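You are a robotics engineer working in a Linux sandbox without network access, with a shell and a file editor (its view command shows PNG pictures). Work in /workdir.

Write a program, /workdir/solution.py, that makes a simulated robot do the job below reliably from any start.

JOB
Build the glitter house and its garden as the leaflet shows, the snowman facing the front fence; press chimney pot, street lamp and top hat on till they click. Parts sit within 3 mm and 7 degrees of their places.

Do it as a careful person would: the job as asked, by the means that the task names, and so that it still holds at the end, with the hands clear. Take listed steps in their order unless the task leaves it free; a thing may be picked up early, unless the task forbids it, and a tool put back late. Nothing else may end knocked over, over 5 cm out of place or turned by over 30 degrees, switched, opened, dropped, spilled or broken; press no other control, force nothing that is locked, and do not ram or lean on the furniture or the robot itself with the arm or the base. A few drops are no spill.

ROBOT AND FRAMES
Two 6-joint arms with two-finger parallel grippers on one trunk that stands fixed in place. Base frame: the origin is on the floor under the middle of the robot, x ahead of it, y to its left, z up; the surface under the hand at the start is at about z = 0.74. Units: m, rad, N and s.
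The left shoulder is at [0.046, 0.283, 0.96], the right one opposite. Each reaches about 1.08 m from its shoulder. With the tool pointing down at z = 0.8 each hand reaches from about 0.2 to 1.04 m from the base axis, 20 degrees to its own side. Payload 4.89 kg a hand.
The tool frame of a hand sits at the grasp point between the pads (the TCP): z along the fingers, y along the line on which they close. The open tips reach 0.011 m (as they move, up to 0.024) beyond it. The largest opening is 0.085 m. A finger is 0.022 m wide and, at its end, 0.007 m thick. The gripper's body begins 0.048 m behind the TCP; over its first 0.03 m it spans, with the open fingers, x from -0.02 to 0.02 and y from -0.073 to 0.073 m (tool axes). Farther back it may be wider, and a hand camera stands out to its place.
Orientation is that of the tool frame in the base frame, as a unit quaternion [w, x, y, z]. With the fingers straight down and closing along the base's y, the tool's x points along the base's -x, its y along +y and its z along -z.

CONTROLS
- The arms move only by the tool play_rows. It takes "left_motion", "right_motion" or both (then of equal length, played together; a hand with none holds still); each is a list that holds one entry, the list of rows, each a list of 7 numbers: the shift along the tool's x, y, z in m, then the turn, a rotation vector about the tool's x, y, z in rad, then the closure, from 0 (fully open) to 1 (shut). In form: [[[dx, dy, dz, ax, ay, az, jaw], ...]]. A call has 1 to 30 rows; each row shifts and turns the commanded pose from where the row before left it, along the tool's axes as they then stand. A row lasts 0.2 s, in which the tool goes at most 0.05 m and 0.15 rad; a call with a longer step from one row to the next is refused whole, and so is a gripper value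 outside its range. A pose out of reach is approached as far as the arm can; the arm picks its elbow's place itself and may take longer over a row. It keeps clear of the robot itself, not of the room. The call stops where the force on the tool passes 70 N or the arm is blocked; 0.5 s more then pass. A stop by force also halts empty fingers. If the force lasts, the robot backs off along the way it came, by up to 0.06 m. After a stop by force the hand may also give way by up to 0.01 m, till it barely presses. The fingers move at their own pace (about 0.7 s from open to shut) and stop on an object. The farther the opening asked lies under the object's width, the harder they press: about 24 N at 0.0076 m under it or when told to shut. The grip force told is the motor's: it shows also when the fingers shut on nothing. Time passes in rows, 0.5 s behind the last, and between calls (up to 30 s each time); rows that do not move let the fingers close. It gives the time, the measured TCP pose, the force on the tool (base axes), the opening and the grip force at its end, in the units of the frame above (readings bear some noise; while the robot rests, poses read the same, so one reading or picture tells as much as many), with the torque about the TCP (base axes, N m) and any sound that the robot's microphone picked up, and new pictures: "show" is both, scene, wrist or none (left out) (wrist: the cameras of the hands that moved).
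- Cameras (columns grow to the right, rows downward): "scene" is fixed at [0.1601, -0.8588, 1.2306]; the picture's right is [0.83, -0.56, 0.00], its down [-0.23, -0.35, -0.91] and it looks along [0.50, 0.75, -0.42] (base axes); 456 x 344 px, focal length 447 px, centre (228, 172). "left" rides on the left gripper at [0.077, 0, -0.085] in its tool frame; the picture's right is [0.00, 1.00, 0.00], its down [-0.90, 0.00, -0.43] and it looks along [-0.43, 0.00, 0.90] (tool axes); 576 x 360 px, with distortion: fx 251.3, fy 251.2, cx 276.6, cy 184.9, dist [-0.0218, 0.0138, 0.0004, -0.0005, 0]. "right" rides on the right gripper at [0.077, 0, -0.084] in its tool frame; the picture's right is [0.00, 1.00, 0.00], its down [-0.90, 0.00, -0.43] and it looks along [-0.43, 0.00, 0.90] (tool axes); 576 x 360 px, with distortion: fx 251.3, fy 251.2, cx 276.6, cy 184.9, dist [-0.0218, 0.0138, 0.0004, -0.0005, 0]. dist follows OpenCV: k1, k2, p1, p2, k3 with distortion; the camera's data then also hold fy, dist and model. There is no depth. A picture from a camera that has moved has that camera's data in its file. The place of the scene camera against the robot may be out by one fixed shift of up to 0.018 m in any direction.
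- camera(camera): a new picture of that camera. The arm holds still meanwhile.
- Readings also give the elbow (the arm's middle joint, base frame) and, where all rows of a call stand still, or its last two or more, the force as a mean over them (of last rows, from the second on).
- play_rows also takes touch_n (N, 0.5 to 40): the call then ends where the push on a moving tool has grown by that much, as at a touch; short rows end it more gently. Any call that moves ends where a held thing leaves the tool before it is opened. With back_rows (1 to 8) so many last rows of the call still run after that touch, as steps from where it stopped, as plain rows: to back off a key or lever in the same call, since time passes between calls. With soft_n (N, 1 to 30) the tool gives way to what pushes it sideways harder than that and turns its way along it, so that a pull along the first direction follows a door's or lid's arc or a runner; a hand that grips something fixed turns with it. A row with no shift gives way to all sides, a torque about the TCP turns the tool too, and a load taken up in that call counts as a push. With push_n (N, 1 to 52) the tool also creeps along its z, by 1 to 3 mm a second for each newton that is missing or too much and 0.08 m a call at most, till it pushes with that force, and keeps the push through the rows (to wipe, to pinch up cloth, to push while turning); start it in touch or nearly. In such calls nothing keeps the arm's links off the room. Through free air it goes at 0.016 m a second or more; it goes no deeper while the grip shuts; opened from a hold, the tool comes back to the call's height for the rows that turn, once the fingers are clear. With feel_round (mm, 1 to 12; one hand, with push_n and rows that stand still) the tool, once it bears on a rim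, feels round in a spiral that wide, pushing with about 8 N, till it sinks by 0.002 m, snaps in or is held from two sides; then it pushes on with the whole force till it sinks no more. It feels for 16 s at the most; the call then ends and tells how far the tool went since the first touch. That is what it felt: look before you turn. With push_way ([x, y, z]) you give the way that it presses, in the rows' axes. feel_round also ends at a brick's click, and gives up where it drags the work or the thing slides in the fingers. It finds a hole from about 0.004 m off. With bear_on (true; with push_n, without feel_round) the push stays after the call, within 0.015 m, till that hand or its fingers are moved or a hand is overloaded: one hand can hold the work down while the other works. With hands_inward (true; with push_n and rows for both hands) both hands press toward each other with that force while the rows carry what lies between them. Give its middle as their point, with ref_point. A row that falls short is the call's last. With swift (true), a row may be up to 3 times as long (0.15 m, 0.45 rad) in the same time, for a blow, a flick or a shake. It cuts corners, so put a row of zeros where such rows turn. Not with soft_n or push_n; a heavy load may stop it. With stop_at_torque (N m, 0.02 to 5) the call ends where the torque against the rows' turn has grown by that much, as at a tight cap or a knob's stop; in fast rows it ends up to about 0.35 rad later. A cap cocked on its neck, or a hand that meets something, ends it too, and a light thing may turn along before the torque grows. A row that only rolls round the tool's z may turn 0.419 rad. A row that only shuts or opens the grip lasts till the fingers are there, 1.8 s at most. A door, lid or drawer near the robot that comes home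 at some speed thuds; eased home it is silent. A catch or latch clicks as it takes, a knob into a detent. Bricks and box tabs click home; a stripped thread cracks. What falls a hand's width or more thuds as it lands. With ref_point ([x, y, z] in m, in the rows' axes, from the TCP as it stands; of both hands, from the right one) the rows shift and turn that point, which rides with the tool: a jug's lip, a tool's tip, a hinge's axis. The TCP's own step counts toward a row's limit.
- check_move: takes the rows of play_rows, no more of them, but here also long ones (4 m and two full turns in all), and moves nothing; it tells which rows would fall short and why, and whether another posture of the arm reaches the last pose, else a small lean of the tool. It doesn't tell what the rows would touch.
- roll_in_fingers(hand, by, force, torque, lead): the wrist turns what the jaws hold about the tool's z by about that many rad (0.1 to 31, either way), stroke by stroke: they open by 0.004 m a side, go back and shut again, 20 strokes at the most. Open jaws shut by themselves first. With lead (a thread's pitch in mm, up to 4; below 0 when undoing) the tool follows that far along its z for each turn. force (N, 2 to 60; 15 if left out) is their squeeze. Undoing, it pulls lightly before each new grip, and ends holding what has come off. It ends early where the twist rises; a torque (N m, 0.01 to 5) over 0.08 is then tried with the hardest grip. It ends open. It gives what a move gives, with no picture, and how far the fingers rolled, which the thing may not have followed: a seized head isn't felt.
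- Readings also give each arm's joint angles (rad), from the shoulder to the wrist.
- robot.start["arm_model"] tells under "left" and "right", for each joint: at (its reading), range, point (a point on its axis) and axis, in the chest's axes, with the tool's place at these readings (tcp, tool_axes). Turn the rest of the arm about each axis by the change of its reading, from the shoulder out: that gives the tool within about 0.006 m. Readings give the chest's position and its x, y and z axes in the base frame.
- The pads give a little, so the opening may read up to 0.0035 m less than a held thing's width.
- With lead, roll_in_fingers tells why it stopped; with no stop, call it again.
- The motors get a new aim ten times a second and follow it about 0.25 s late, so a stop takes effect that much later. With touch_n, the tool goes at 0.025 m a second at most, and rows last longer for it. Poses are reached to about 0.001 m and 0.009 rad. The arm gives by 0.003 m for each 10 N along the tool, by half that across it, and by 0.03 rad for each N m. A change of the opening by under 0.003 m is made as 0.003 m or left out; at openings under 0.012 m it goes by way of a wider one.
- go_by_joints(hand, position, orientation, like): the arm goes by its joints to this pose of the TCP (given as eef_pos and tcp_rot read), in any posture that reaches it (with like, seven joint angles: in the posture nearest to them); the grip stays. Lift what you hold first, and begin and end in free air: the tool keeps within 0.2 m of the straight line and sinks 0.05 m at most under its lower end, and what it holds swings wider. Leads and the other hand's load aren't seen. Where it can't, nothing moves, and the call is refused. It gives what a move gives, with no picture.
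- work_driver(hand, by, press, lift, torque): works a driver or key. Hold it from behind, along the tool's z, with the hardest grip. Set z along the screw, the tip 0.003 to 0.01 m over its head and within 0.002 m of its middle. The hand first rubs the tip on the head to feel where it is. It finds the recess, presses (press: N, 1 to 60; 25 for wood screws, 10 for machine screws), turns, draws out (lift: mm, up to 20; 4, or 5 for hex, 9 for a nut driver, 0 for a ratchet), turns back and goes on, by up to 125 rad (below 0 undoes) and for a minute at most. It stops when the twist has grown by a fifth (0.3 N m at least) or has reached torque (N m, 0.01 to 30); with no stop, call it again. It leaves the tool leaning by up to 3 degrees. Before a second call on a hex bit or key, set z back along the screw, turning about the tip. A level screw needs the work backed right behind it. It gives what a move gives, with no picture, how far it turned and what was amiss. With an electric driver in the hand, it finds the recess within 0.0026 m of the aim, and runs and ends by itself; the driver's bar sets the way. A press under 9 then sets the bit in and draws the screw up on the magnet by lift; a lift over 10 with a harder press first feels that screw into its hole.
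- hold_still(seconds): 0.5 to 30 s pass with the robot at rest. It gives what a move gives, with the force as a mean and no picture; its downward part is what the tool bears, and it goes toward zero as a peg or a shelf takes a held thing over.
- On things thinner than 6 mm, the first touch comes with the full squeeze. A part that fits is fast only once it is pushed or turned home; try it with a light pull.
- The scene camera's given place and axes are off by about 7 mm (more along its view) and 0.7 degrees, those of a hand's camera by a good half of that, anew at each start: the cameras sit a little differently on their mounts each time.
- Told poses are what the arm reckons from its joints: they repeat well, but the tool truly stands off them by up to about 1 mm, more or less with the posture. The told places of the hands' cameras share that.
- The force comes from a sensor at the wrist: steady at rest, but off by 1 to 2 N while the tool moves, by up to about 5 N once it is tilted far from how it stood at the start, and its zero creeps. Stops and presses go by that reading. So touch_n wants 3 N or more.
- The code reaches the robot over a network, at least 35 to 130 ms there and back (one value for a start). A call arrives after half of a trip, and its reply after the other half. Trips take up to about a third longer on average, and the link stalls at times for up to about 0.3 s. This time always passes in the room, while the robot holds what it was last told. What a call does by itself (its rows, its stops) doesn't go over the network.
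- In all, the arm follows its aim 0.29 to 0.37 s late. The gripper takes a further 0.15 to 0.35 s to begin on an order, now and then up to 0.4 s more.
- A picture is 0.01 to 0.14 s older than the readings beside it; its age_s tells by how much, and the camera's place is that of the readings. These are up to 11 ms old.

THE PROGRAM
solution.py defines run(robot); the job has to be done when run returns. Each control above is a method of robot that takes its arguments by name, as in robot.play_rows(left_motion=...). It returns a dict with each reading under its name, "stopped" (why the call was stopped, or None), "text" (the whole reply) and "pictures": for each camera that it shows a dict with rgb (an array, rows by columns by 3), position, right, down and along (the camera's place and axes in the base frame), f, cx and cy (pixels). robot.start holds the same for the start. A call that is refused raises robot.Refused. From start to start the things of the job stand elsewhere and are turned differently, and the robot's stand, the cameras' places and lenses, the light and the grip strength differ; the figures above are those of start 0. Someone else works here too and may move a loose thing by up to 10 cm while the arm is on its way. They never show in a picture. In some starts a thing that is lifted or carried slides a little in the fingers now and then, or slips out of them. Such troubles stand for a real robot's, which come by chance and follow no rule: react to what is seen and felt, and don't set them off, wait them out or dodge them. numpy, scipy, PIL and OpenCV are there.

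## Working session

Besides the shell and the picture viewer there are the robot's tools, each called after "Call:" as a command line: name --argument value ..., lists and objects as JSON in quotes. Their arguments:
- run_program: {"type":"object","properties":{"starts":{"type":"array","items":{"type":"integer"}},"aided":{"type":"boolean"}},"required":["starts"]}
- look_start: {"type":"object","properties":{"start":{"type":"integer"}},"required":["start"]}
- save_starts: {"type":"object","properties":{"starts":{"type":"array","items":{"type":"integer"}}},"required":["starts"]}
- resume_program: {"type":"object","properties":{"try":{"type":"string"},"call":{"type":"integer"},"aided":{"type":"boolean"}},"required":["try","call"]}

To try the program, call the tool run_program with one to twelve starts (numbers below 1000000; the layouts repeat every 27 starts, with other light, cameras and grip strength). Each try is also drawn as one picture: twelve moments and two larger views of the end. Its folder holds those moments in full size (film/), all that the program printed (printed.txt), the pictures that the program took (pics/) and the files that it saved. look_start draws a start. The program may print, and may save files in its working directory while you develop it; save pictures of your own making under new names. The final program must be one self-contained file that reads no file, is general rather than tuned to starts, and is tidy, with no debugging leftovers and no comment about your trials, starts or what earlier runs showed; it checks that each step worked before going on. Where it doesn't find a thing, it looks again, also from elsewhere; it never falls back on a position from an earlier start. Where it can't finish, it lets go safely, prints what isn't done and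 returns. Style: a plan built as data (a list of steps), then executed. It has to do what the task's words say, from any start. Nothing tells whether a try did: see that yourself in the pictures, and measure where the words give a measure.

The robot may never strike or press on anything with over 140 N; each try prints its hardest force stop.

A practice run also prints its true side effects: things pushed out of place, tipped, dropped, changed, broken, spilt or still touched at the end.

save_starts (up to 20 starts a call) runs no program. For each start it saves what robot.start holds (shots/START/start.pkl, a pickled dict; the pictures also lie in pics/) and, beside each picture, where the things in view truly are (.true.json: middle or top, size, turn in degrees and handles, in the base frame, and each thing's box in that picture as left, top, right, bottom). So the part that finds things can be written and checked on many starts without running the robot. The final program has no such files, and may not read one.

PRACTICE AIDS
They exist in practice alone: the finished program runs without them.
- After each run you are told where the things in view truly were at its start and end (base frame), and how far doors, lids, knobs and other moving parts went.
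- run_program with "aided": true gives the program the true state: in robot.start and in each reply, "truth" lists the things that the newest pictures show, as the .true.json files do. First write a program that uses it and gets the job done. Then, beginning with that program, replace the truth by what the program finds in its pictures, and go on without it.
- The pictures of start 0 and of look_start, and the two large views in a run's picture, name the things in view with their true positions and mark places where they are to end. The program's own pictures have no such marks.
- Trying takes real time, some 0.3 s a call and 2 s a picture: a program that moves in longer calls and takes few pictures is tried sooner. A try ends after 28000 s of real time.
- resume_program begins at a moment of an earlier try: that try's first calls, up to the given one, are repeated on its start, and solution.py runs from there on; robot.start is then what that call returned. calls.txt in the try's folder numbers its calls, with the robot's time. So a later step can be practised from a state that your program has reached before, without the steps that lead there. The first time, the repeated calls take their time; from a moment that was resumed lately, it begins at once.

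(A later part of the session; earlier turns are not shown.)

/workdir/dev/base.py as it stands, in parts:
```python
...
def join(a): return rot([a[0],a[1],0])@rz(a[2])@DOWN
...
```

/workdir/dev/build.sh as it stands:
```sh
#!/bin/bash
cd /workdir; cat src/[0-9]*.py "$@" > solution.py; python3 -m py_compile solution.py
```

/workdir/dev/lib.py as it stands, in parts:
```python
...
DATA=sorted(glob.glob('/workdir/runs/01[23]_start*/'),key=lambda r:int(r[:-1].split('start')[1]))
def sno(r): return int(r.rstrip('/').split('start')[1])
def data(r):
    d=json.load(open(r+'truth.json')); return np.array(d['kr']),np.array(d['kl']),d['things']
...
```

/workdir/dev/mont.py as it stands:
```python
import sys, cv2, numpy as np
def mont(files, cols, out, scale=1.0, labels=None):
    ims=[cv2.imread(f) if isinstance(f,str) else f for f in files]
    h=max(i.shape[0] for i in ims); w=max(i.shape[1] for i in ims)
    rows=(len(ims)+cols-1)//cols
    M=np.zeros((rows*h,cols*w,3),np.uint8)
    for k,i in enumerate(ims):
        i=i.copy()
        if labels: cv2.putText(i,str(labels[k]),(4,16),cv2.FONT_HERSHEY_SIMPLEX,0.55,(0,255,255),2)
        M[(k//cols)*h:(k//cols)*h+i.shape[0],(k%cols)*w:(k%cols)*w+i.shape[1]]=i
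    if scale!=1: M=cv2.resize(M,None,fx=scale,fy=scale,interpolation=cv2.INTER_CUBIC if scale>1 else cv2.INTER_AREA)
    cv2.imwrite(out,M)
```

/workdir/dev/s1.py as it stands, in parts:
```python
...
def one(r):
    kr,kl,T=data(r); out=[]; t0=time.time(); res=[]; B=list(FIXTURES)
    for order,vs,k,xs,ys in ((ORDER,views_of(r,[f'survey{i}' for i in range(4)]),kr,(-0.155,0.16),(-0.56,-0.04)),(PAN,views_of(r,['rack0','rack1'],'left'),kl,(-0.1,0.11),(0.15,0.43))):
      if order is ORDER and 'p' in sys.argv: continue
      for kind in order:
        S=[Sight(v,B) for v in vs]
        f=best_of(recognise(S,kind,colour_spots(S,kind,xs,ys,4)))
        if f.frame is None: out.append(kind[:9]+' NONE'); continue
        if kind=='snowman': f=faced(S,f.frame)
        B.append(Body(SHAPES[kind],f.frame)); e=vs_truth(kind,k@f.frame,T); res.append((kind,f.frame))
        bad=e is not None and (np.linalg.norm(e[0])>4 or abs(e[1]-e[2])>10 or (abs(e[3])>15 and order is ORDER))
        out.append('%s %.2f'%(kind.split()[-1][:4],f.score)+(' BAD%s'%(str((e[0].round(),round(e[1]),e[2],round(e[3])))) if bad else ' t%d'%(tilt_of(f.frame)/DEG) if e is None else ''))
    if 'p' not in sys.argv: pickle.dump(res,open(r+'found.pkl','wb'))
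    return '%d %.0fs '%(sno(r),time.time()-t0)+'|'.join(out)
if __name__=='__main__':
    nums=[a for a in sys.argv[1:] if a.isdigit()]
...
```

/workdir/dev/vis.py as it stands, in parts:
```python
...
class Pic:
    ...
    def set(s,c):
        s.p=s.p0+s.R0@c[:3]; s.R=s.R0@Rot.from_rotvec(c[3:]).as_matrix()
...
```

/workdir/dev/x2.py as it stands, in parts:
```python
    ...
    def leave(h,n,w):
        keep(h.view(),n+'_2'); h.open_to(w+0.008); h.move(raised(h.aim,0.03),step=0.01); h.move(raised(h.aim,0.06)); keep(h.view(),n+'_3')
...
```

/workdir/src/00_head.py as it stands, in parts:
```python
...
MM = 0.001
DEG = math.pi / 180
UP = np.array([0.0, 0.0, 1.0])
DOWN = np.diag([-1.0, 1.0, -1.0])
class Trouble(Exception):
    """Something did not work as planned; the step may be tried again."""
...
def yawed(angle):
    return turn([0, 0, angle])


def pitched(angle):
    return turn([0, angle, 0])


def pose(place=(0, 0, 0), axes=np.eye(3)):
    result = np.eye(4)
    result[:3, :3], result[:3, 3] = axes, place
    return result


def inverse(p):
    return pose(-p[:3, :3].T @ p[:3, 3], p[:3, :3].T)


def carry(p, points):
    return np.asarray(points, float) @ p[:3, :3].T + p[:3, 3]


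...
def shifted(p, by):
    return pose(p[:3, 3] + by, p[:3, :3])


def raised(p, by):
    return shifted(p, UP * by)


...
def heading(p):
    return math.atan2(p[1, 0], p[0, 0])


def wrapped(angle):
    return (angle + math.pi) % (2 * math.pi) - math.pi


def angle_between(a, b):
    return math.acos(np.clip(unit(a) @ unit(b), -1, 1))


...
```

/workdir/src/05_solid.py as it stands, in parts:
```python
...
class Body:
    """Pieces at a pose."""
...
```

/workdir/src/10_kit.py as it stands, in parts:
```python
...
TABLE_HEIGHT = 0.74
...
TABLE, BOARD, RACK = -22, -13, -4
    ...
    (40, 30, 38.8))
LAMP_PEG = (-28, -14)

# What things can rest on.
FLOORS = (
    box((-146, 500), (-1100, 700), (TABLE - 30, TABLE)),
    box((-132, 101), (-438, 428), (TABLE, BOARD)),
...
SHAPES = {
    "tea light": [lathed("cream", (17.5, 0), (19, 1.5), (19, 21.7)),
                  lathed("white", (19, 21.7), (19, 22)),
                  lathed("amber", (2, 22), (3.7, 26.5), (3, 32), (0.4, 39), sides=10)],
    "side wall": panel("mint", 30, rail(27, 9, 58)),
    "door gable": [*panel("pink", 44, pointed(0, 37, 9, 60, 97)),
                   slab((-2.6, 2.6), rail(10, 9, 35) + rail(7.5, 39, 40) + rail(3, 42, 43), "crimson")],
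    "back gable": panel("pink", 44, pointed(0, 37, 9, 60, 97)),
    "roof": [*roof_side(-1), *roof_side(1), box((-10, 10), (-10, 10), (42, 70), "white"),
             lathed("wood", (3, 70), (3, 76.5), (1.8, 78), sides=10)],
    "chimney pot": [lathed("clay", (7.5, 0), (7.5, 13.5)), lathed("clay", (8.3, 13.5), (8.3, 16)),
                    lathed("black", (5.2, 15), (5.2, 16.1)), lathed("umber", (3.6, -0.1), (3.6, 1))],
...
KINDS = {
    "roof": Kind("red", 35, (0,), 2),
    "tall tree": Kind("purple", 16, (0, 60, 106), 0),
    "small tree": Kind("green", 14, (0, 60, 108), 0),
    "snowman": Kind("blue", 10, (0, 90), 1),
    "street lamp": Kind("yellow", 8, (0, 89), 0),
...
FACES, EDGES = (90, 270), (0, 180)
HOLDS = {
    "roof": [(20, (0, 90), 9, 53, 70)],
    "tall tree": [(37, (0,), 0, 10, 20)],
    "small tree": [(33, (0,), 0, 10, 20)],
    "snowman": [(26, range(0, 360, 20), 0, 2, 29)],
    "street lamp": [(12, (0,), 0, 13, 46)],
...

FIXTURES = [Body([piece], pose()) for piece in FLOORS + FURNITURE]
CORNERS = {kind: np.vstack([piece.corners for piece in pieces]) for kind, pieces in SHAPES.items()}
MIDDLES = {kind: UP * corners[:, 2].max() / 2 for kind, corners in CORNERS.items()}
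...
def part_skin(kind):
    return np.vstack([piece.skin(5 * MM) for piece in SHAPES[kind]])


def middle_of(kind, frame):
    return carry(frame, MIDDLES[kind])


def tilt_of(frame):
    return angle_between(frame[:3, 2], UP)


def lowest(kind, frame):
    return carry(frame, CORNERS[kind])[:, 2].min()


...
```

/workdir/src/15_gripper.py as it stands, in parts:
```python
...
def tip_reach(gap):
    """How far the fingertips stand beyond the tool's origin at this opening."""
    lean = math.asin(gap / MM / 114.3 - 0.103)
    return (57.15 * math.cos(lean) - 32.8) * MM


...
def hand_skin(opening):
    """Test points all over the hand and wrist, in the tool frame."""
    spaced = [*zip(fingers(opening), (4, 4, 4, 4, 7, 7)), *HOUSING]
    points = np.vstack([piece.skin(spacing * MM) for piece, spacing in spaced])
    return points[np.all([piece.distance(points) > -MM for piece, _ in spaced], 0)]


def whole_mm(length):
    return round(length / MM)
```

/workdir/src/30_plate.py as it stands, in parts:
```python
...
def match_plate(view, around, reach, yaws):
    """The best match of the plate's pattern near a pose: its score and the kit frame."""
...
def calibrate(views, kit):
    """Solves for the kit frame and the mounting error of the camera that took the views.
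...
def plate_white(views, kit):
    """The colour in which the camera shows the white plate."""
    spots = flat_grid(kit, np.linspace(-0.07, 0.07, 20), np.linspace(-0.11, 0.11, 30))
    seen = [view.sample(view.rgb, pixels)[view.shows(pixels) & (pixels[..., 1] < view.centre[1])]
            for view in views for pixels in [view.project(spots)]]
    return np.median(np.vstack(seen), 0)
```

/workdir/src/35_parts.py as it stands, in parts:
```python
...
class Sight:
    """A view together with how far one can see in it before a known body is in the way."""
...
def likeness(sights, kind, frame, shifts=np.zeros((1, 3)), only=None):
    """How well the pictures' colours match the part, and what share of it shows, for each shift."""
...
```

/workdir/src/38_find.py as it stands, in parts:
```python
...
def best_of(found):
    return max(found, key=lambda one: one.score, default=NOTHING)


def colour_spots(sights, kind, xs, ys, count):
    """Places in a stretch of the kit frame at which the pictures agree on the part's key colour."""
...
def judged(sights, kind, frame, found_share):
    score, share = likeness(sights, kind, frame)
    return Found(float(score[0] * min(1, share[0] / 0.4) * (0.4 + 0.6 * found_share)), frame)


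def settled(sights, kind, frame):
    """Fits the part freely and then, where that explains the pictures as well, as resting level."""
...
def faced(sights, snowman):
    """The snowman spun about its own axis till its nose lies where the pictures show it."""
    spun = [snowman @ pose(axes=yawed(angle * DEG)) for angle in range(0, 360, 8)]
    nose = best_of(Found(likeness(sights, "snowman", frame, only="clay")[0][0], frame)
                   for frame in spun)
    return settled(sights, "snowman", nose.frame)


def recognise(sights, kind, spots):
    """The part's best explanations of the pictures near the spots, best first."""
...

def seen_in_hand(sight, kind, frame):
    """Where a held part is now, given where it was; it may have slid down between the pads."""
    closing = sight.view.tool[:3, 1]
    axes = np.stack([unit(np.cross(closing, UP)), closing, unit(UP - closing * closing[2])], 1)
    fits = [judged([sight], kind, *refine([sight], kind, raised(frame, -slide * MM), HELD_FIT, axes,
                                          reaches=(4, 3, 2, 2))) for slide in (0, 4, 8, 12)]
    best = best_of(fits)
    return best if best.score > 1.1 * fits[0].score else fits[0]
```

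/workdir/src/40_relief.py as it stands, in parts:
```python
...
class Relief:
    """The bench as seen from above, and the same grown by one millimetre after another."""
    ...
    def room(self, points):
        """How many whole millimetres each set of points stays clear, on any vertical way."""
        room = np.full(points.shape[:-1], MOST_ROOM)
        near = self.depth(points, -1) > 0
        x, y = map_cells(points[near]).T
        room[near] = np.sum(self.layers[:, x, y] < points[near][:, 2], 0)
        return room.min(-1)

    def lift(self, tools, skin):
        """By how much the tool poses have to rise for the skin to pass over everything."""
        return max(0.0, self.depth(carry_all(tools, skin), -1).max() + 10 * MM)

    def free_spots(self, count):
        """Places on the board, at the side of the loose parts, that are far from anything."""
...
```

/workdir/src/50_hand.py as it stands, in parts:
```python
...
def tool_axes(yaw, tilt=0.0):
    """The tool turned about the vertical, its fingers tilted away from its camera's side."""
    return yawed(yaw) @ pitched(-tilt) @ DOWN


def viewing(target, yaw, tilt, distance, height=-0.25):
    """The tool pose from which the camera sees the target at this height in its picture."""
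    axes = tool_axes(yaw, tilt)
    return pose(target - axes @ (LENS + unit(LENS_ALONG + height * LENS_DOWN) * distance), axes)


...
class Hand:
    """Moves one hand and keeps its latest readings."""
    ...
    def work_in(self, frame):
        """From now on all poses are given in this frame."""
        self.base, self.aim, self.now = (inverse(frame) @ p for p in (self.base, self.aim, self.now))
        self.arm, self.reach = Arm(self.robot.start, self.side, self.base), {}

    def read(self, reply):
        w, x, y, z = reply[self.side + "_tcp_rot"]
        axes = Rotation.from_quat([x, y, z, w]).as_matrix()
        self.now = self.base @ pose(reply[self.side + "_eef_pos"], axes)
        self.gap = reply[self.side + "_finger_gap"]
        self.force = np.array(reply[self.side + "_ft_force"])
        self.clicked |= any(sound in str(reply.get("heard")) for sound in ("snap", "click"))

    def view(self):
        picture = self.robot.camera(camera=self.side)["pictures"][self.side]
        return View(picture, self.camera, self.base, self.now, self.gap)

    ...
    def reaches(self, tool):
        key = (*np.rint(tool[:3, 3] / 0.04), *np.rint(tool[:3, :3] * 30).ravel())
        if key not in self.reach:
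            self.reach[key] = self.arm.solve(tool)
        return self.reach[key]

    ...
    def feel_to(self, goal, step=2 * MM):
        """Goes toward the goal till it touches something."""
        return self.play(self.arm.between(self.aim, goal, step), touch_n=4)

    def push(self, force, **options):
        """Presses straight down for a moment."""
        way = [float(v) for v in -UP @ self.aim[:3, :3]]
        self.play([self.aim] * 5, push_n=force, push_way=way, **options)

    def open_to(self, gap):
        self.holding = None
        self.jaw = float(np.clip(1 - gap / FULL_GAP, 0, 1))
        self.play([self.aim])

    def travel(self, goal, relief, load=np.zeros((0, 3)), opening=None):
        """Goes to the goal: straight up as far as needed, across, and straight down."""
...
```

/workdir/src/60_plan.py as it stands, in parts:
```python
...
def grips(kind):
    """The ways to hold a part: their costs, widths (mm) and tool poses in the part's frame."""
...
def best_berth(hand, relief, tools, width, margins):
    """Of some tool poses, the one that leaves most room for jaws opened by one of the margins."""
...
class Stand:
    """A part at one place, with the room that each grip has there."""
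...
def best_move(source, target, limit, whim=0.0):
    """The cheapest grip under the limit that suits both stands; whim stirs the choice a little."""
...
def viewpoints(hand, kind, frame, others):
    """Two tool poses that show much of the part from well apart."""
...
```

```bash
cd /workdir && python3 - <<'EOF'
def sub(f,a,b,n=1):
    s=open(f).read(); assert a in s,(f,a); open(f,'w').write(s.replace(a,b) if n==0 else s.replace(a,b,n))
sub('src/10_kit.py','''LAMP_PEG = (-28, -14)
''','''LAMP_PEG = (-28, -14)

# The slots of the rack beside the plate, in which the flat parts come.
RACK_SLOTS = [(x, y, BOARD) for y in (202, 295, 380) for x in (-65, 5, 75)]
''')
sub('src/10_kit.py','''FIXTURES = [''','''PANELS = [kind for kind, holds in HOLDS.items() if holds[0][1] is FACES]
FIXTURES = [''')
sub('src/38_find.py','''def seen_in_hand(''','''def racked(sights, kind):
    """The flat part's best explanations of the pictures in the rack's slots."""
    slots = [pose(np.array(slot) * MM) for slot in RACK_SLOTS if kind in PANELS]
    rough = sorted((judged(sights, kind, slot, 1) for slot in slots), key=lambda one: -one.score)
    return [settled(sights, kind, one.frame) for one in rough[:2]]


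def seen_in_hand(''')
EOF
cat > src/65_steps.py <<'EOF'

# ---------------------------------------------------------------------------- the leaflet's steps

# How a part goes into its place: how deep (mm), at how many spots to try for the way in, whether
# to feel round for it, whether it clicks, and how far (mm) it may then be seen from its place.
Fit = namedtuple("Fit", "depth probes feels clicks slack")
SLOT = Fit(9, 4, True, False, 4.5)
PEG = Fit(8, 19, False, True, 4.5)
REST = Fit(6, 0, False, False, 2.2)

# The part's foot goes to place (mm) and yaw (degrees) on the plate, or on another part. It comes
# down aside of that (mm) where it has to get past something.
Step = namedtuple("Step", "name kind side fit place yaw on aside", defaults=(0, None, (0, 0)))
PLAN = [
    Step("tea light", "tea light", "right", SLOT, (40, 30, -9)),
    Step("right wall", "side wall", "left", SLOT, (40, -4.5, -9), yaw=90),
    Step("left wall", "side wall", "left", SLOT, (40, 64.5, -9), yaw=90),
    Step("door gable", "door gable", "left", SLOT, (10, 30, -9), aside=(-4, 0)),
    Step("back gable", "back gable", "left", SLOT, (70, 30, -9), aside=(4, 0)),
    Step("roof", "roof", "right", REST, (40, 30, 40.8)),
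    Step("chimney pot", "chimney pot", "right", PEG, (0, 0, 70), on="roof"),
    Step("tall tree", "tall tree", "right", SLOT, (64, -50, -9)),
    Step("back tree", "small tree", "right", SLOT, (64, -110, -9)),
    Step("left tree", "small tree", "right", SLOT, (-4, 96, -9), aside=(-3, 5)),
    Step("street lamp", "street lamp", "right", PEG, (*LAMP_PEG, 0)),
    Step("snowman", "snowman", "right", SLOT, (-4, -76, -9)),
    Step("top hat", "top hat", "right", PEG, (0, 0, 51), on="snowman"),
    Step("gate", "gate", "left", SLOT, (-64, 30, -9)),
    Step("right fence", "fence", "left", SLOT, (-64, -83, -9)),
    Step("middle fence", "fence", "left", SLOT, (-64, -24, -9)),
    Step("left fence", "fence", "left", SLOT, (-64, 84, -9)),
    Step("side fence", "fence", "left", SLOT, (-28, -127, -9), yaw=90),
]
KIND_OF = {step.name: step.kind for step in PLAN}

EOF
cat > src/70_build.py <<'EOF'

# ---------------------------------------------------------------------------- keeping track

# Views as (sideways shift, yaw, tilt), for the right hand; the left takes their mirror images.
CALIBRATION = ((0, -65, -10), (0, 0, -15), (0, 0, 22), (0, 85, 5))
SURVEY = ((0.04, -140, 15), (0.08, -12, 15), (-0.08, 12, 15), (-0.04, 140, 15))
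ZONES = (-0.28, 0.0, 0.28)
SURE, LIKELY, DOUBTFUL = 0.45, 0.3, 0.15


class Bench:
    """Knows where the parts are, by looking with whichever hand is at work."""

    def __init__(self, robot):
        self.hands = {side: Hand(robot, side) for side in ("right", "left")}
        self.hand = self.hands["right"]
        self.where, self.done = {}, set()

    def parts(self, without=None):
        return [Body(SHAPES[KIND_OF[name]], frame) for name, frame in self.where.items()
                if name != without]

    def sights(self, views, without=None):
        bodies = FIXTURES + self.parts(without)
        return [Sight(view, bodies) for view in views]

    def use(self, side):
        if side != self.hand.side:
            self.hand.travel(self.hand.parking(), Relief(self.parts()))
            self.hand = self.hands[side]

    def look(self, tools):
        """A picture from each of the tool poses, or from above it where there is no room."""
        hand, relief, views = self.hand, Relief(self.parts()), []
        for tool in tools:
            tool = raised(tool, relief.lift([tool], hand_skin(whole_mm(hand.gap))))
            if hand.reaches(tool):
                hand.travel(tool, relief)
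                views.append(hand.view())
        return views

    def look_over(self, y, views, distance, spin=0):
        mirror = -self.hand.sign
        return self.look([viewing(np.array([-0.01, y + mirror * shift, 0]), mirror * (yaw + spin) * DEG,
                                  tilt * DEG, distance) for shift, yaw, tilt in views])

    def find_plate(self):
        """Parks both hands, finds the plate and has each hand take its bearings from it."""
        for hand in self.hands.values():
            hand.move(raised(hand.aim, max(0, hand.parking()[2, 3] - hand.aim[2, 3])))
            hand.move(hand.parking())
        for x, y in ((0.58, 0), (0.5, -0.2), (0.5, 0.2), (0.66, 0)):
            around = pose([x, y, TABLE_HEIGHT - TABLE * MM])
            self.hand.move(viewing(around[:3, 3], 0, 5 * DEG, 0.42))
            score, kit = match_plate(self.hand.view(), around, 0.36, np.arange(-30, 31, 3) * DEG)
            if score > 0.5:
                break
        else:
            raise Trouble("the base plate is nowhere to be seen")
        for hand in self.hands.values():
            hand.work_in(kit)
        for side in self.hands:
            self.use(side)
            self.take_bearings()
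            self.take_stock(ZONES[0 if side == "right" else 2])

    def take_bearings(self):
        for spin in (0, 20, -20):
            views = self.look_over(0, CALIBRATION, 0.23, spin)
            kit = max((match_plate(view, pose(), 0.2, np.arange(-6, 7, 2) * DEG) for view in views),
                      key=lambda match: match[0])[1]
            kit, share = calibrate(views, kit)
            if share > 0.8:
                self.hand.camera.white = plate_white(views, kit)
                return self.hand.work_in(kit)
            self.hand.camera.error = np.zeros(6)
        raise Trouble(f"the {self.hand.side} camera cannot make out the plate's slots")

    def loose_steps(self):
        """This hand's remaining steps, those with the most telling parts first."""
        steps = [step for step in PLAN if step.side == self.hand.side and step.name not in self.done]
        return sorted(steps, key=lambda step: list(KINDS).index(step.kind))

    def contradicts(self, views, name):
        """Whether the pictures show the part's place without the part."""
        steps = np.linspace(-3, 3, 5) * MM
        shifts = np.array([(x, y, 0) for x in steps for y in steps])
        score, share = likeness(self.sights(views, name), KIND_OF[name], self.where[name], shifts)
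        return share.mean() > 0.5 and score.max() < 0.22

    def take_stock(self, near):
        """Checks that the loose parts are still where they were, and searches for any others."""
        known = [step.name for step in self.loose_steps() if step.name in self.where]
        if known:
            middle = np.mean([self.where[name][1, 3] for name in known])
            views = self.look_over(middle, [(0, 0, 10)], 0.36)
            for name in known:
                if self.contradicts(views, name):
                    near = self.where.pop(name)[1, 3]
        zones = sorted(ZONES, key=lambda y: abs(y - near))
        refuted = []
        for y, spin in ((zones[0], 0), (zones[0], 30), (zones[1], 0), (zones[2], 0)):
            lost = [step for step in self.loose_steps() if step.name not in self.where]
            if lost:
                views = self.look_over(y, SURVEY, 0.33 - spin / 1000, spin)
                scores = [self.search(views, step, y, refuted) for step in lost]
                for step in (step for step, score in zip(lost, scores) if DOUBTFUL < score < SURE):
                    guess = middle_of(step.kind, self.where[step.name])
                    if self.look_closely(step) is None:
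                        refuted.append(guess)

    def search(self, views, step, y, refuted):
        """Notes the likeliest place of the part in the pictures, and returns how likely it is."""
        sights = self.sights(views)
        found = racked(sights, step.kind) if y > 0 else []
        if best_of(found).score < SURE:
            spots = colour_spots(sights, step.kind, (-0.155, 0.16), (y - 0.28, y + 0.26), 4)
            found += recognise(sights, step.kind, spots)
        best = best_of(one for one in found if all(
            np.linalg.norm(middle_of(step.kind, one.frame) - place) > 15 * MM for place in refuted))
        if best.score > DOUBTFUL:
            self.where[step.name] = best.frame
        return best.score

    def look_closely(self, step, expected=False):
        """The part's pose from two close views, or None if it is not about where it was.

        Unless it is expected in just that pose, all other ways of lying there are tried as well.
        """
        kind = step.kind
        for _ in range(3):
            guess = self.where[step.name]
            views = self.look(viewpoints(self.hand, kind, guess, self.parts(step.name)))
            sights = self.sights(views, step.name)
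            found = settled(sights, kind, guess)
            if found.score < LIKELY or not (expected or kind in PANELS):
                x, y, _ = middle_of(kind, guess)
                spots = colour_spots(sights, kind, (x - 0.05, x + 0.05), (y - 0.05, y + 0.05), 1)
                found = best_of([found, *recognise(sights, kind, spots)])
            if kind == "snowman":
                found = faced(sights, found.frame)
            if found.score < LIKELY:
                break
            self.where[step.name] = found.frame
            if np.linalg.norm(middle_of(kind, found.frame) - middle_of(kind, guess)) < 15 * MM:
                return found.frame
        del self.where[step.name]
        return None


# ---------------------------------------------------------------------------- building

TRIES = 12
PICK_MARGINS, PLACE_MARGINS = (4, 6, 9), (3, 5, 8)
PROBES = sorted((np.array([i + j / 2, j * 0.866, 0]) * 1.7 * MM for i in range(-3, 4) for j in range(-3, 4)),
                key=lambda p: (round(np.linalg.norm(p), 5), math.atan2(p[1], p[0])))


class Builder(Bench):
    """Carries out the steps."""

    def __init__(self, robot):
        super().__init__(robot)
        self.clicked = set()

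    def goal(self, step):
        place = pose(np.array(step.place) * MM, yawed(step.yaw * DEG))
        return pose(carry(self.where[step.on], place[:3, 3])) if step.on else place

    def seated(self, step, frame):
        goal, turns = self.goal(step), KINDS[step.kind].turns
        miss = np.linalg.norm(middle_of(step.kind, frame) - middle_of(step.kind, goal))
        twist = wrapped(turns * (heading(frame) - heading(goal))) / max(turns, 1)
        lean, most_twist = (20, 180) if step.fit.clicks else (10, 10 if step.kind in PANELS else 4)
        return miss < step.fit.slack * MM and tilt_of(frame) < lean * DEG and abs(twist) < most_twist * DEG

    def carry_out(self, step):
        """Works at the step till the part is seen in its place."""
        self.use(step.side)
        just_put, stopovers, troubles = False, 0, 0
        for _ in range(TRIES):
            try:
                if not just_put:
                    self.take_stock(self.hand.now[1, 3])
                if step.name not in self.where or self.look_closely(step, just_put) is None:
                    raise Trouble("it is not where it was last seen")
                if not self.seated(step, self.where[step.name]):
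                    just_put = self.bring(step, stopovers, 0.15 * troubles)
                    stopovers += not just_put
                elif step.fit.clicks and step.name not in self.clicked:
                    self.press_home(step)
                else:
                    return self.done.add(step.name)
            except Trouble as trouble:
                print(f"{step.name}: {trouble}")
                just_put, troubles = False, troubles + 1
        raise Trouble(f"the {step.name} would not go into its place")

    def stopovers(self, step, frame):
        """Poses to put the part down in, from which it may be easier to take to its place."""
        if step.kind in PANELS:
            return
        for spot in Relief(self.parts(step.name)).free_spots(4):
            if tilt_of(frame) < 135 * DEG:
                yield pose(spot)
                continue
            for yaw in range(0, 360, 60):
                lying = pose(spot, yawed(yaw * DEG) @ pitched(KINDS[step.kind].tilts[1] * DEG))
                yield raised(lying, spot[2] - lowest(step.kind, lying))

    def bring(self, step, stopovers, whim):
        """Takes the part to its place, or else to a stopover. Returns whether it was the former."""
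        hand, kind, frame, others = self.hand, step.kind, self.where[step.name], self.parts(step.name)
        source = Stand(hand, kind, frame, others, PICK_MARGINS)
        move = best_move(source, Stand(hand, kind, self.goal(step), others, PLACE_MARGINS), 12, whim)
        direct = True
        if move.cost > 3 and stopovers < 3 and (tilt_of(frame) > 20 * DEG or not stopovers):
            for goal in self.stopovers(step, frame):
                limit = min(move.cost - (1 if direct else 0.2), 12)
                other = best_move(source, Stand(hand, kind, goal, others, PLACE_MARGINS), limit, whim)
                if other.take:
                    move, direct = other, False
        if not move.take:
            raise Trouble("there is no room to take it")
        held = self.pick(step, move, source.relief)
        origin, goal = move.take.tool @ move.held, move.leave.tool @ move.held
        del self.where[step.name]
        try:
            self.put(step, held, goal, move.leave.opening, *((step.fit, step.aside) if direct else ()))
        except Trouble:
            if hand.holding:
                self.put(step, held, origin, move.take.opening, SLOT if kind in PANELS else REST)
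            raise
        return direct

    def pick(self, step, move, relief):
        """Grips the part. Returns its pose in the tool frame."""
        hand, take = self.hand, move.take.tool
        top = carry(self.where[step.name], CORNERS[step.kind])[:, 2].max()
        rise = top + 15 * MM - carry(take, hand_skin(whole_mm(move.take.opening)))[:, 2].min()
        hand.travel(raised(take, rise), relief, opening=move.take.opening)
        if self.contradicts([hand.view()], step.name):
            raise Trouble("it has been moved")
        if hand.feel_to(take, 5 * MM) and hand.now[2, 3] > take[2, 3] + 3 * MM:
            raise Trouble("the fingers met something on their way down")
        hand.open_to(0)
        if abs(hand.gap - move.width) > 3 * MM:
            width = whole_mm(hand.gap)
            hand.open_to(move.take.opening)
            raise Trouble(f"the fingers closed to {width} mm")
        hand.holding = hand.gap
        return shifted(move.held, (inverse(hand.now) @ take)[:3, 3] * [1, 0, 1])

    def put(self, step, held, goal, opening, fit=REST, aside=(0, 0)):
        """Carries the held part to the goal, fits it there and lets go."""
        hand, aside = self.hand, np.array([*aside, 0]) * MM
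        over = raised(shifted(goal, aside), (fit.depth + 18) * MM)
        hand.travel(over @ inverse(held), Relief(self.parts()), carry(held, part_skin(step.kind)))
        seen = seen_in_hand(self.sights([hand.view()])[0], step.kind, hand.now @ held)
        if seen.score > LIKELY:
            held = inverse(hand.now) @ seen.frame
        seat = goal @ inverse(held)
        hand.move(raised(shifted(seat, aside), (fit.depth + 5) * MM), step=5 * MM)
        hand.clicked = False
        self.enter(seat, fit)
        for force in (8, 13, 18) if fit.clicks else ():
            if not hand.clicked:
                hand.push(force)
        if fit.clicks and hand.clicked:
            self.clicked.add(step.name)
        self.where[step.name] = goal
        hand.open_to(opening)

    def enter(self, seat, fit):
        """Lowers the held part till it is in its slot or over its peg."""
        hand = self.hand

        def height():
            return (hand.now[2, 3] - seat[2, 3]) / MM

        for probe in PROBES[:max(fit.probes, 1)]:
            hand.move(raised(shifted(seat, probe), (fit.depth + 4) * MM), step=3 * MM)
            hand.feel_to(raised(shifted(seat, probe), -5 * MM))
            rim = height()
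            if fit.probes and rim > (4.5 if fit.clicks else 1.5):
                hand.push(8)
            if fit.feels and height() > 4.5 and height() > rim - 4:
                hand.push(10, feel_round=3)
            if not fit.probes or height() <= max(4.5, rim - 4):
                return
            hand.move(raised(hand.aim, (fit.depth + 4 - height()) * MM), step=3 * MM)
        raise Trouble("it found no way in")

    def press_home(self, step):
        """Presses on the part's top with the shut fingers till it clicks."""
        hand, relief = self.hand, Relief(self.parts(step.name))
        top = carry(self.where[step.name], 2 * MIDDLES[step.kind])
        tools = np.array([pose(top, tool_axes(yaw * DEG)) @ pose([0, 3 * MM, -tip_reach(0)])
                          for yaw in range(0, 360, 30)])
        berth = best_berth(hand, relief, tools, 0, (0,))
        if berth.tool is None:
            raise Trouble("there is no room to press it")
        hand.travel(raised(berth.tool, 15 * MM), Relief(self.parts()), opening=0)
        hand.clicked = False
        hand.feel_to(raised(berth.tool, -6 * MM))
        for force in (15, 25, 35, 45, 52):
            if not hand.clicked:
                hand.push(force)
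        if not hand.clicked and hand.now[2, 3] > berth.tool[2, 3] + 3 * MM:
            raise Trouble("it does not go home")
        self.clicked.add(step.name)

    def finish(self):
        """Lets go and takes the hand out of the way."""
        self.use("left" if self.hand.side == "right" else "right")


def run(robot):
    builder = Builder(robot)
    try:
        builder.find_plate()
        for step in PLAN:
            builder.carry_out(step)
    except (Trouble, robot.Refused) as trouble:
        print(f"Stopped: {trouble}")
    builder.finish()
    missing = [step.name for step in PLAN if step.name not in builder.done]
    print("Not done: " + ", ".join(missing) if missing else "The house and its garden are built.")
EOF
python3 - <<'EOF'
def sub(f,a,b,n=1):
    s=open(f).read(); assert a in s,(f,a); open(f,'w').write(s.replace(a,b) if n==0 else s.replace(a,b,n))
sub('/workdir/src/50_hand.py','''    def read(self, reply):''','''    def parking(self):
        return self.base @ pose([0.38, 0.55 * self.sign, 1.1], DOWN)

    def read(self, reply):''')
EOF
cat > dev/p1.py <<'EOF'
# offline planner test on the recorded layouts
from lib import *
from multiprocessing import Pool
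cv2.setNumThreads(1)
class Rob: pass
def fake(r):
    kr,kl,T=data(r); rob=Rob(); rob.start=pickle.load(open(f'/workdir/shots/{sno(r)}/start.pkl','rb'))
    b=Builder(rob)
    for h in b.hands.values(): h.work_in(kr)
    F=pickle.load(open(r+'found.pkl','rb'))
    slots={'gate':[0],'door gable':[1],'back gable':[2],'side wall':[4,5],'fence':[3,6,7,8]}
    for s in PLAN:
        if s.kind in PANELS: b.where[s.name]=pose(np.array(RACK_SLOTS[slots[s.kind].pop(0)])*MM)
        else:
            i=[k for k,f in F].index(s.kind); f=F.pop(i)[1]
            if s.kind=='chimney pot':
                t=[t for t in T if t['name']=='chimney pot'][0]['tilt']
                if abs(t-tilt_of(f)/DEG)>100: f=f@pose([0,0,0.016],pitched(math.pi))
            b.where[s.name]=f
    return b
def desc(m):
    if not m.take: return 'NONE'
    def e(b): return '%.1f/l%d/o%d'%(b.cost,angle_between(b.tool[:3,2],-UP)/DEG,b.opening*1000-m.width*1000)
    return '%.1f(%s>%s)'%(m.cost,e(m.take),e(m.leave))
def one(r):
    b=fake(r); out=[]; t0=time.time(); first=r==sel[0]
    def pick(step,move,relief): b.last=move; return move.held
    def put(step,held,goal,*a): b.where[step.name]=goal
    b.pick,b.put=pick,put
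    for s in PLAN:
        if s.kind in PANELS and not first: b.where[s.name]=b.goal(s); continue
        b.hand=b.hands[s.side]; t1=time.time(); o='%s t%d'%(s.name,tilt_of(b.where[s.name])/DEG); n=0; worst=0
        try:
            viewpoints(b.hand,s.kind,b.where[s.name],b.parts(s.name))
            while True:
                d=b.bring(s,n,0); o+=' '+desc(b.last); n+=1; worst=max(worst,b.last.cost)
                if d: break
        except Trouble as e: o+=' '+str(e); b.where[s.name]=b.goal(s); worst=99
        if first or worst>1.5 or n>1: out.append(o+' %.0fs'%(time.time()-t1))
    return '%d %.0fs '%(sno(r),time.time()-t0)+' | '.join(out)
nums=[a for a in sys.argv[1:] if a.isdigit()]
sel=[r for r in DATA if not nums or str(sno(r)) in nums]
if __name__=='__main__':
    with Pool(2) as p:
        for o in p.imap(one,sel): print(o,flush=True)
EOF
cd dev && export OMP_NUM_THREADS=1 OPENBLAS_NUM_THREADS=1 && python3 -c "
from lib import *
for k in KINDS:
    t=time.time(); g=grips(k); print(k,len(g[0]),round(g[0].min(),2),round(time.time()-t,1))
" && timeout 550 python3 p1.py 0 1
```

```text
roof 594 0.06 0.0
tall tree 856 0.3 0.1
small tree 856 0.3 0.1
snowman 40590 0.05 0.5
street lamp 2786 0.03 0.2
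tea light 1561 0.09 0.1
chimney pot 1285 0.12 0.1
top hat 1200 0.16 0.1
door gable 12750 0.03 0.5
back gable 12750 0.03 0.5
side wall 13112 0.03 0.5
gate 7762 0.03 0.3
fence 7602 0.03 0.3
0 45s tea light t0 0.8(0.1/l0/o18>0.1/l0/o16) 6s | right wall t0 0.3(0.1/l0/o18>0.1/l0/o16) 1s | left wall t0 0.3(0.1/l0/o18>0.1/l0/o16) 1s | door gable t0 0.3(0.1/l0/o18>0.2/l0/o16) 2s | back gable t0 0.3(0.1/l0/o18>0.2/l0/o16) 2s | roof t0 0.3(0.1/l0/o18>0.1/l0/o16) 1s | chimney pot t0 2.9(1.1/l9/o8>0.1/l9/o16) 9s | tall tree t60 1.3(0.2/l0/o18>0.6/l59/o16) 1.0(0.1/l0/o18>0.2/l0/o16) 6s | back tree t0 1.0(0.1/l0/o18>0.1/l0/o16) 3s | left tree t0 1.3(0.2/l20/o12>0.2/l19/o16) 3s | street lamp t82 1.4(0.2/l22/o12>0.7/l59/o16) 1s | snowman t0 0.4(0.1/l0/o17>0.1/l0/o15) 4s | top hat t0 0.6(0.1/l0/o18>0.1/l0/o16) 1s | gate t0 0.3(0.1/l9/o18>0.1/l9/o16) 1s | right fence t0 0.4(0.1/l0/o18>0.2/l0/o16) 1s | middle fence t0 0.6(0.2/l19/o18>0.2/l19/o16) 3s | left fence t0 0.4(0.1/l0/o18>0.2/l0/o16) 1s | side fence t0 0.3(0.1/l9/o18>0.1/l9/o16) 1s
1 26s left tree t108 2.4(0.9/l58/o12>0.4/l50/o16) 1s
```

```bash
cd /workdir && cat > dev/trace.py <<'EOF'

import pickle, json, builtins, time, traceback
np.set_printoptions(suppress=True, linewidth=200, precision=1)
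_out=open('log.txt','w'); _S=dict(n=0,calls=0,truth=[],t=0,b=None,t0=time.time())
def say(*a): builtins.print('[%d %.0f %.0f]'%(_S['calls'],_S['t'],time.time()-_S['t0']),*a,file=_out,flush=True)
def print(*a): say('PRINT',*a); builtins.print(*a)
NAMES={'side wall':'side wall','back gable':'back gable','door gable':'door gable','garden gate':'gate','picket fence':'fence','small glitter tree':'small tree','tall glitter tree':'tall tree','battery tea light':'tea light','glitter roof':'roof','snowman':'snowman','chimney pot':'chimney pot','street lamp':'street lamp','top hat':'top hat'}
def _things(rep):
    tr=rep.get('truth'); return (tr['things'] if isinstance(tr,dict) else tr) or []
class Spy:
    def __init__(s,robot): s.r=robot; s.start=robot.start; s.Refused=robot.Refused
    def __getattr__(s,k):
        def call(**a):
            rep=getattr(s.r,k)(**a); _S['calls']+=1; _S['t']=rep.get('time',_S['t']); _S['rep']=rep
            if k=='camera': _S['truth']=_things(rep)
            if rep.get('heard'): say('  heard',rep['heard'])
            st=rep.get('stopped')
            if st and 'as much as was asked' not in st: say('  stopped',st[:150])
            return rep
        return call
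def vs(kind,frame):
    h=_S['b'].hand; f=inverse(h.base)@frame; c=middle_of(kind,f); ts=[t for t in _S['truth'] if NAMES.get(t['name'])==kind]
    if not ts: return '-'
    t=min(ts,key=lambda t:np.linalg.norm(c-t['centre'])); n=max(KINDS[kind].turns,1)
    return 'err %s tilt %.1f/%.1f'%((c-t['centre'])*1000,tilt_of(f)/DEG,t['tilt'])+(' yaw %.1f'%(wrapped((heading(f)-(t['yaw']+90)*DEG)*n)/n/DEG) if KINDS[kind].turns else '')
def short(f): return '%s t%.0f y%.0f'%(f[:3,3]*1000,tilt_of(f)/DEG,heading(f)/DEG)
def wrap(owner,name,after=None,before=None):
    old=getattr(owner,name) if not isinstance(owner,dict) else owner[name]
    def new(*a,**k):
        if before: before(*a,**k)
        r=old(*a,**k)
        if after: after(r,*a,**k)
        return r
    if isinstance(owner,dict): owner[name]=new
    else: setattr(owner,name,new)
def keep(v,h):
    b=_S['b']; _S['n']+=1; v.no=_S['n']
    pickle.dump(dict(rgb=(v.rgb*255).round().astype(np.uint8),position=v.told[:3,3],right=v.told[:3,0],down=v.told[:3,1],along=v.told[:3,2],f=v.focal[0],fy=v.focal[1],cx=v.centre[0],cy=v.centre[1],dist=v.dist,error=v.camera.error,white=v.camera.white,tool=v.tool,gap=v.gap,other=dict(base=h.base,side=h.side,where=dict(b.where),truth=_S['truth'],done=set(b.done),call=_S['calls'])),open('v%03d.pkl'%v.no,'wb'))
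wrap(Hand,'view',keep)
wrap(Builder,'__init__',lambda r,b,rob:_S.update(b=b))
wrap(globals(),'calibrate',lambda r,*a:say('cal share %.2f'%r[1],short(r[0]),a[0][0].camera.error[:3]*1000))
wrap(Bench,'search',lambda r,b,views,step,*a:say('search v%d'%views[0].no,step.name,'%.2f'%r,short(b.where[step.name]) if step.name in b.where else None))
wrap(Bench,'contradicts',lambda r,b,views,name:r and say('CONTRADICTS v%d'%views[0].no,name))
_sc={}
wrap(globals(),'judged',lambda r,*a:_sc.__setitem__(r.frame.tobytes(),r.score))
wrap(Bench,'look_closely',lambda r,b,step,*a:say('close v%d'%(_S['n']-1),step.name,*(['NONE'] if r is None else ['%.2f'%_sc.get(r.tobytes(),-1),short(r),vs(step.kind,r)])))
wrap(globals(),'seen_in_hand',lambda r,s,kind,f:say('inhand v%d'%s.view.no,kind,'%.2f'%r.score,'moved',(middle_of(kind,r.frame)-middle_of(kind,f))*1000,'| prior',vs(kind,f),'| fit',vs(kind,r.frame)) or pickle.dump((kind,f),open('h%03d.pkl'%s.view.no,'wb')))
wrap(Builder,'pick',lambda r,b,step,m,rel:say('picked gap %.1f'%(b.hand.gap*1000)),lambda b,step,m,rel:say('move %.1f take %.1f lean %.0f open %.0f leave %.1f lean %.0f open %.0f'%(m.cost,m.take.cost,angle_between(m.take.tool[:3,2],-UP)/DEG,m.take.opening*1000,m.leave.cost,angle_between(m.leave.tool[:3,2],-UP)/DEG,m.leave.opening*1000),'to',short(m.leave.tool@m.held)))
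wrap(Builder,'enter',lambda r,b,*a:_S.update(seat=None),lambda b,seat,fit:_S.update(seat=seat,seat2=seat))
wrap(Hand,'feel_to',lambda r,h,goal,*a:say('  touch' if r else '  free',(h.now-(goal if _S.get('seat') is None else _S['seat']))[:3,3]*1000,h.force))
wrap(Hand,'push',lambda r,h,f,**k:say('  push',f,*k,(h.now-_S['seat2'])[:3,3]*1000,h.force))
wrap(Hand,'open_to',lambda r,h,g:g and abs(h.gap-g)>0.002 and say('  gap %.1f for %.1f'%(h.gap*1000,g*1000)))
wrap(Builder,'carry_out',None,lambda b,step:(say('== STEP',step.name),pickle.dump(dict(where=b.where,done=b.done,clicked=b.clicked,side=b.hand.side,hands={s:(h.base,h.camera.error,h.camera.white,h.aim,h.jaw) for s,h in b.hands.items()},call=_S['calls']),open('state_%s.pkl'%step.name.replace(' ','_'),'wb'))))
_run=run
def run(robot):
    try: _run(Spy(robot))
    except Exception: say(traceback.format_exc()); raise
    say('END')
EOF
dev/build.sh dev/trace.py; cd dev && export OMP_NUM_THREADS=1 OPENBLAS_NUM_THREADS=1 && timeout 550 python3 p1.py 1 2 3 4 8 9 11 12 16 20 22 | tail -n +2
```

```text
2 27s top hat t101 3.4(0.5/l51/o18>0.4/l50/o16) 1s
3 25s chimney pot t179 2.1(0.7/l59/o12>0.4/l29/o10) 1.3(0.4/l39/o12>0.5/l50/o16) 6s | street lamp t100 1.6(0.4/l40/o18>0.7/l59/o16) 1s
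4 23s street lamp t88 2.4(0.6/l28/o8>0.7/l59/o16) 1s | top hat t105 there is no room to take it 1s
8 17s left tree t108 there is no room to take it 1s
9 25s tall tree t0 2.0(0.4/l49/o18>0.4/l50/o16) 6s | street lamp t85 3.4(1.1/l25/o8>0.7/l59/o16) 1s | top hat t102 4.3(1.4/l52/o8>0.4/l50/o16) 1s
11 21s chimney pot t91 there is no room to take it 1s | street lamp t88 there is no room to take it 2s
12 19s back tree t108 1.7(0.6/l50/o18>0.5/l59/o16) 1.0(0.1/l0/o18>0.1/l0/o16) 4s | left tree t108 2.0(0.5/l58/o18>0.4/l50/o16) 1s
16 19s street lamp t89 there is no room to take it 1s
20 27s street lamp t98 3.8(1.5/l41/o18>0.7/l59/o16) 1s | top hat t179 there is no room to take it 1s
22 19s left tree t107 2.0(0.5/l57/o18>0.4/l50/o16) 2s | street lamp t89 3.4(1.2/l39/o8>0.6/l50/o16) 1s | top hat t105 there is no room to take it 1s
```

Call:
run_program --starts '[10,1]' --aided true

```text
start 10: the program ran to its end; ended at 870 s after 359 calls; force stops 3, the hardest at 74 N; side effects: eyelet press tipped; word stamp tipped; eyelet press on the floor; tag punch on the floor; washi on the floor; house lamp on the floor; picture: runs/014_start10/film.png
truly, at the start (base frame, m): side wall middle [0.636, 0.355, 0.778], turned -90.0 degrees; side wall middle [0.566, 0.355, 0.778], turned -90.0 degrees; back gable middle [0.636, 0.262, 0.798], turned -90.0 degrees; door gable middle [0.566, 0.262, 0.798], turned -90.0 degrees; garden gate middle [0.496, 0.262, 0.772], turned -90.0 degrees; picket fence middle [0.496, 0.355, 0.769], turned -90.0 degrees; picket fence middle [0.496, 0.44, 0.769], turned -90.0 degrees; picket fence middle [0.566, 0.44, 0.769], turned -90.0 degrees; picket fence middle [0.636, 0.44, 0.769], turned -90.0 degrees; small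 glitter tree middle [0.438, -0.216, 0.777], turned -57.0 degrees; small glitter tree middle [0.43, -0.278, 0.777], turned -76.0 degrees; tall glitter tree middle [0.637, -0.356, 0.783], turned -96.0 degrees; battery tea light middle [0.452, -0.118, 0.769], turned 177.0 degrees; glitter roof middle [0.608, -0.172, 0.788], turned -90.0 degrees; snowman middle [0.503, -0.244, 0.778], turned -107.0 degrees; chimney pot middle [0.442, -0.374, 0.757], turned -90.0 degrees
truly, at the end (base frame, m): side wall middle [0.705, 0.247, 0.857], turned 134.0 degrees; side wall middle [0.656, 0.2, 0.844], turned 134.0 degrees; back gable middle [0.535, 0.176, 0.791], turned 53.0 degrees; door gable middle [0.562, 0.037, 0.791], turned -108.0 degrees; garden gate middle [0.632, 0.034, 0.81], turned 44.0 degrees; picket fence middle [0.566, -0.029, 0.79], turned 44.0 degrees; picket fence middle [0.506, -0.087, 0.775], turned 44.0 degrees; picket fence middle [0.457, -0.036, 0.775], turned 44.0 degrees; picket fence middle [0.409, 0.014, 0.775], turned 44.0 degrees; small glitter tree middle [0.761, -0.462, 0.753], turned -110.0 degrees; small glitter tree middle [0.422, -0.364, 0.754], turned -81.0 degrees; tall glitter tree middle [0.806, -0.492, 0.754], turned -112.0 degrees; battery tea light middle [0.682, 0.225, 0.842], turned -60.0 degrees; glitter roof middle [0.862, 0.406, 0.903], turned 64.0 degrees; snowman middle [0.947, 0.111, 0.753], turned 32.0 degrees; chimney pot middle [0.796, -0.468, 0.747], turned -27.0 degrees
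door gable: the left hand was stopped: stopped in row 1 (left hand): the force on the tool passed its limit at 73 N (the readings are from after the stop); the commanded pose is now the measured one
door gable: the left hand was stopped: stopped in row 12 (left hand): the force on the tool passed its limit at 70 N (the readings are from after the stop); the commanded pose is now the measured one
door gable: the left hand cannot reach its goal
door gable: the left hand was stopped: stopped in row 2 (left hand): the force on the tool passed its limit at 74 N (the readings are from after the stop); the commanded pose is now the measured one
door gable: it found no way in
door gable: the fingers met something on their way down
door gable: there is no room to take it
door gable: there is no room to take it
door gable: the fingers met something on their way down
door gable: the fingers met something on their way down
door gable: the fingers met something on their way down
door gable: there is no room to take it
Stopped: the door gable would not go into its place
Not done: door gable, back gable, roof, chimney pot, tall tree, back tree, left tree, street lamp, snowman, top hat, gate, right fence, middle fence, left fence, side fence

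start 1: the program ran to its end; ended at 850 s after 432 calls; force stops 0; side effects: none; picture: runs/014_start1/film.png
truly, at the start (base frame, m): side wall middle [0.636, 0.355, 0.778], turned -90.0 degrees; side wall middle [0.566, 0.355, 0.778], turned -90.0 degrees; back gable middle [0.636, 0.262, 0.798], turned -90.0 degrees; door gable middle [0.566, 0.262, 0.798], turned -90.0 degrees; garden gate middle [0.496, 0.262, 0.772], turned -90.0 degrees; picket fence middle [0.496, 0.355, 0.769], turned -90.0 degrees; picket fence middle [0.496, 0.44, 0.769], turned -90.0 degrees; picket fence middle [0.566, 0.44, 0.769], turned -90.0 degrees; picket fence middle [0.636, 0.44, 0.769], turned -90.0 degrees; small glitter tree middle [0.433, -0.303, 0.777], turned -97.0 degrees; small glitter tree middle [0.459, -0.459, 0.754], turned -147.0 degrees; tall glitter tree middle [0.632, -0.333, 0.783], turned -142.0 degrees; battery tea light middle [0.474, -0.154, 0.769], turned -100.0 degrees; glitter roof middle [0.608, -0.172, 0.788], turned -90.0 degrees; snowman middle [0.501, -0.21, 0.778], turned -90.0 degrees; chimney pot middle [0.441, -0.262, 0.757], turned -30.0 degrees
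truly, at the end (base frame, m): side wall middle [0.602, 0.055, 0.782], turned 0.0 degrees; side wall middle [0.602, 0.124, 0.782], turned 0.0 degrees; back gable middle [0.632, 0.089, 0.802], turned 90.0 degrees; door gable middle [0.572, 0.089, 0.802], turned 90.0 degrees; garden gate middle [0.497, 0.262, 0.772], turned -90.0 degrees; picket fence middle [0.567, 0.44, 0.769], turned -90.0 degrees; picket fence middle [0.637, 0.44, 0.769], turned -90.0 degrees; small glitter tree middle [0.433, -0.303, 0.777], turned -97.0 degrees; small glitter tree middle [0.459, -0.459, 0.754], turned -147.0 degrees; tall glitter tree middle [0.632, -0.333, 0.783], turned -142.0 degrees; battery tea light middle [0.602, 0.088, 0.773], turned -52.0 degrees; glitter roof middle [0.598, 0.089, 0.846], turned -90.0 degrees; snowman middle [0.501, -0.21, 0.778], turned -90.0 degrees; chimney pot middle [0.441, -0.262, 0.757], turned -30.0 degrees; street lamp middle [0.438, -0.225, 0.756], turned -126.0 degrees; top hat middle [0.571, -0.378, 0.757], turned 57.0 degrees
Stopped: the roof would not go into its place
Not done: roof, chimney pot, tall tree, back tree, left tree, street lamp, snowman, top hat, gate, right fence, middle fence, left fence, side fence
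```

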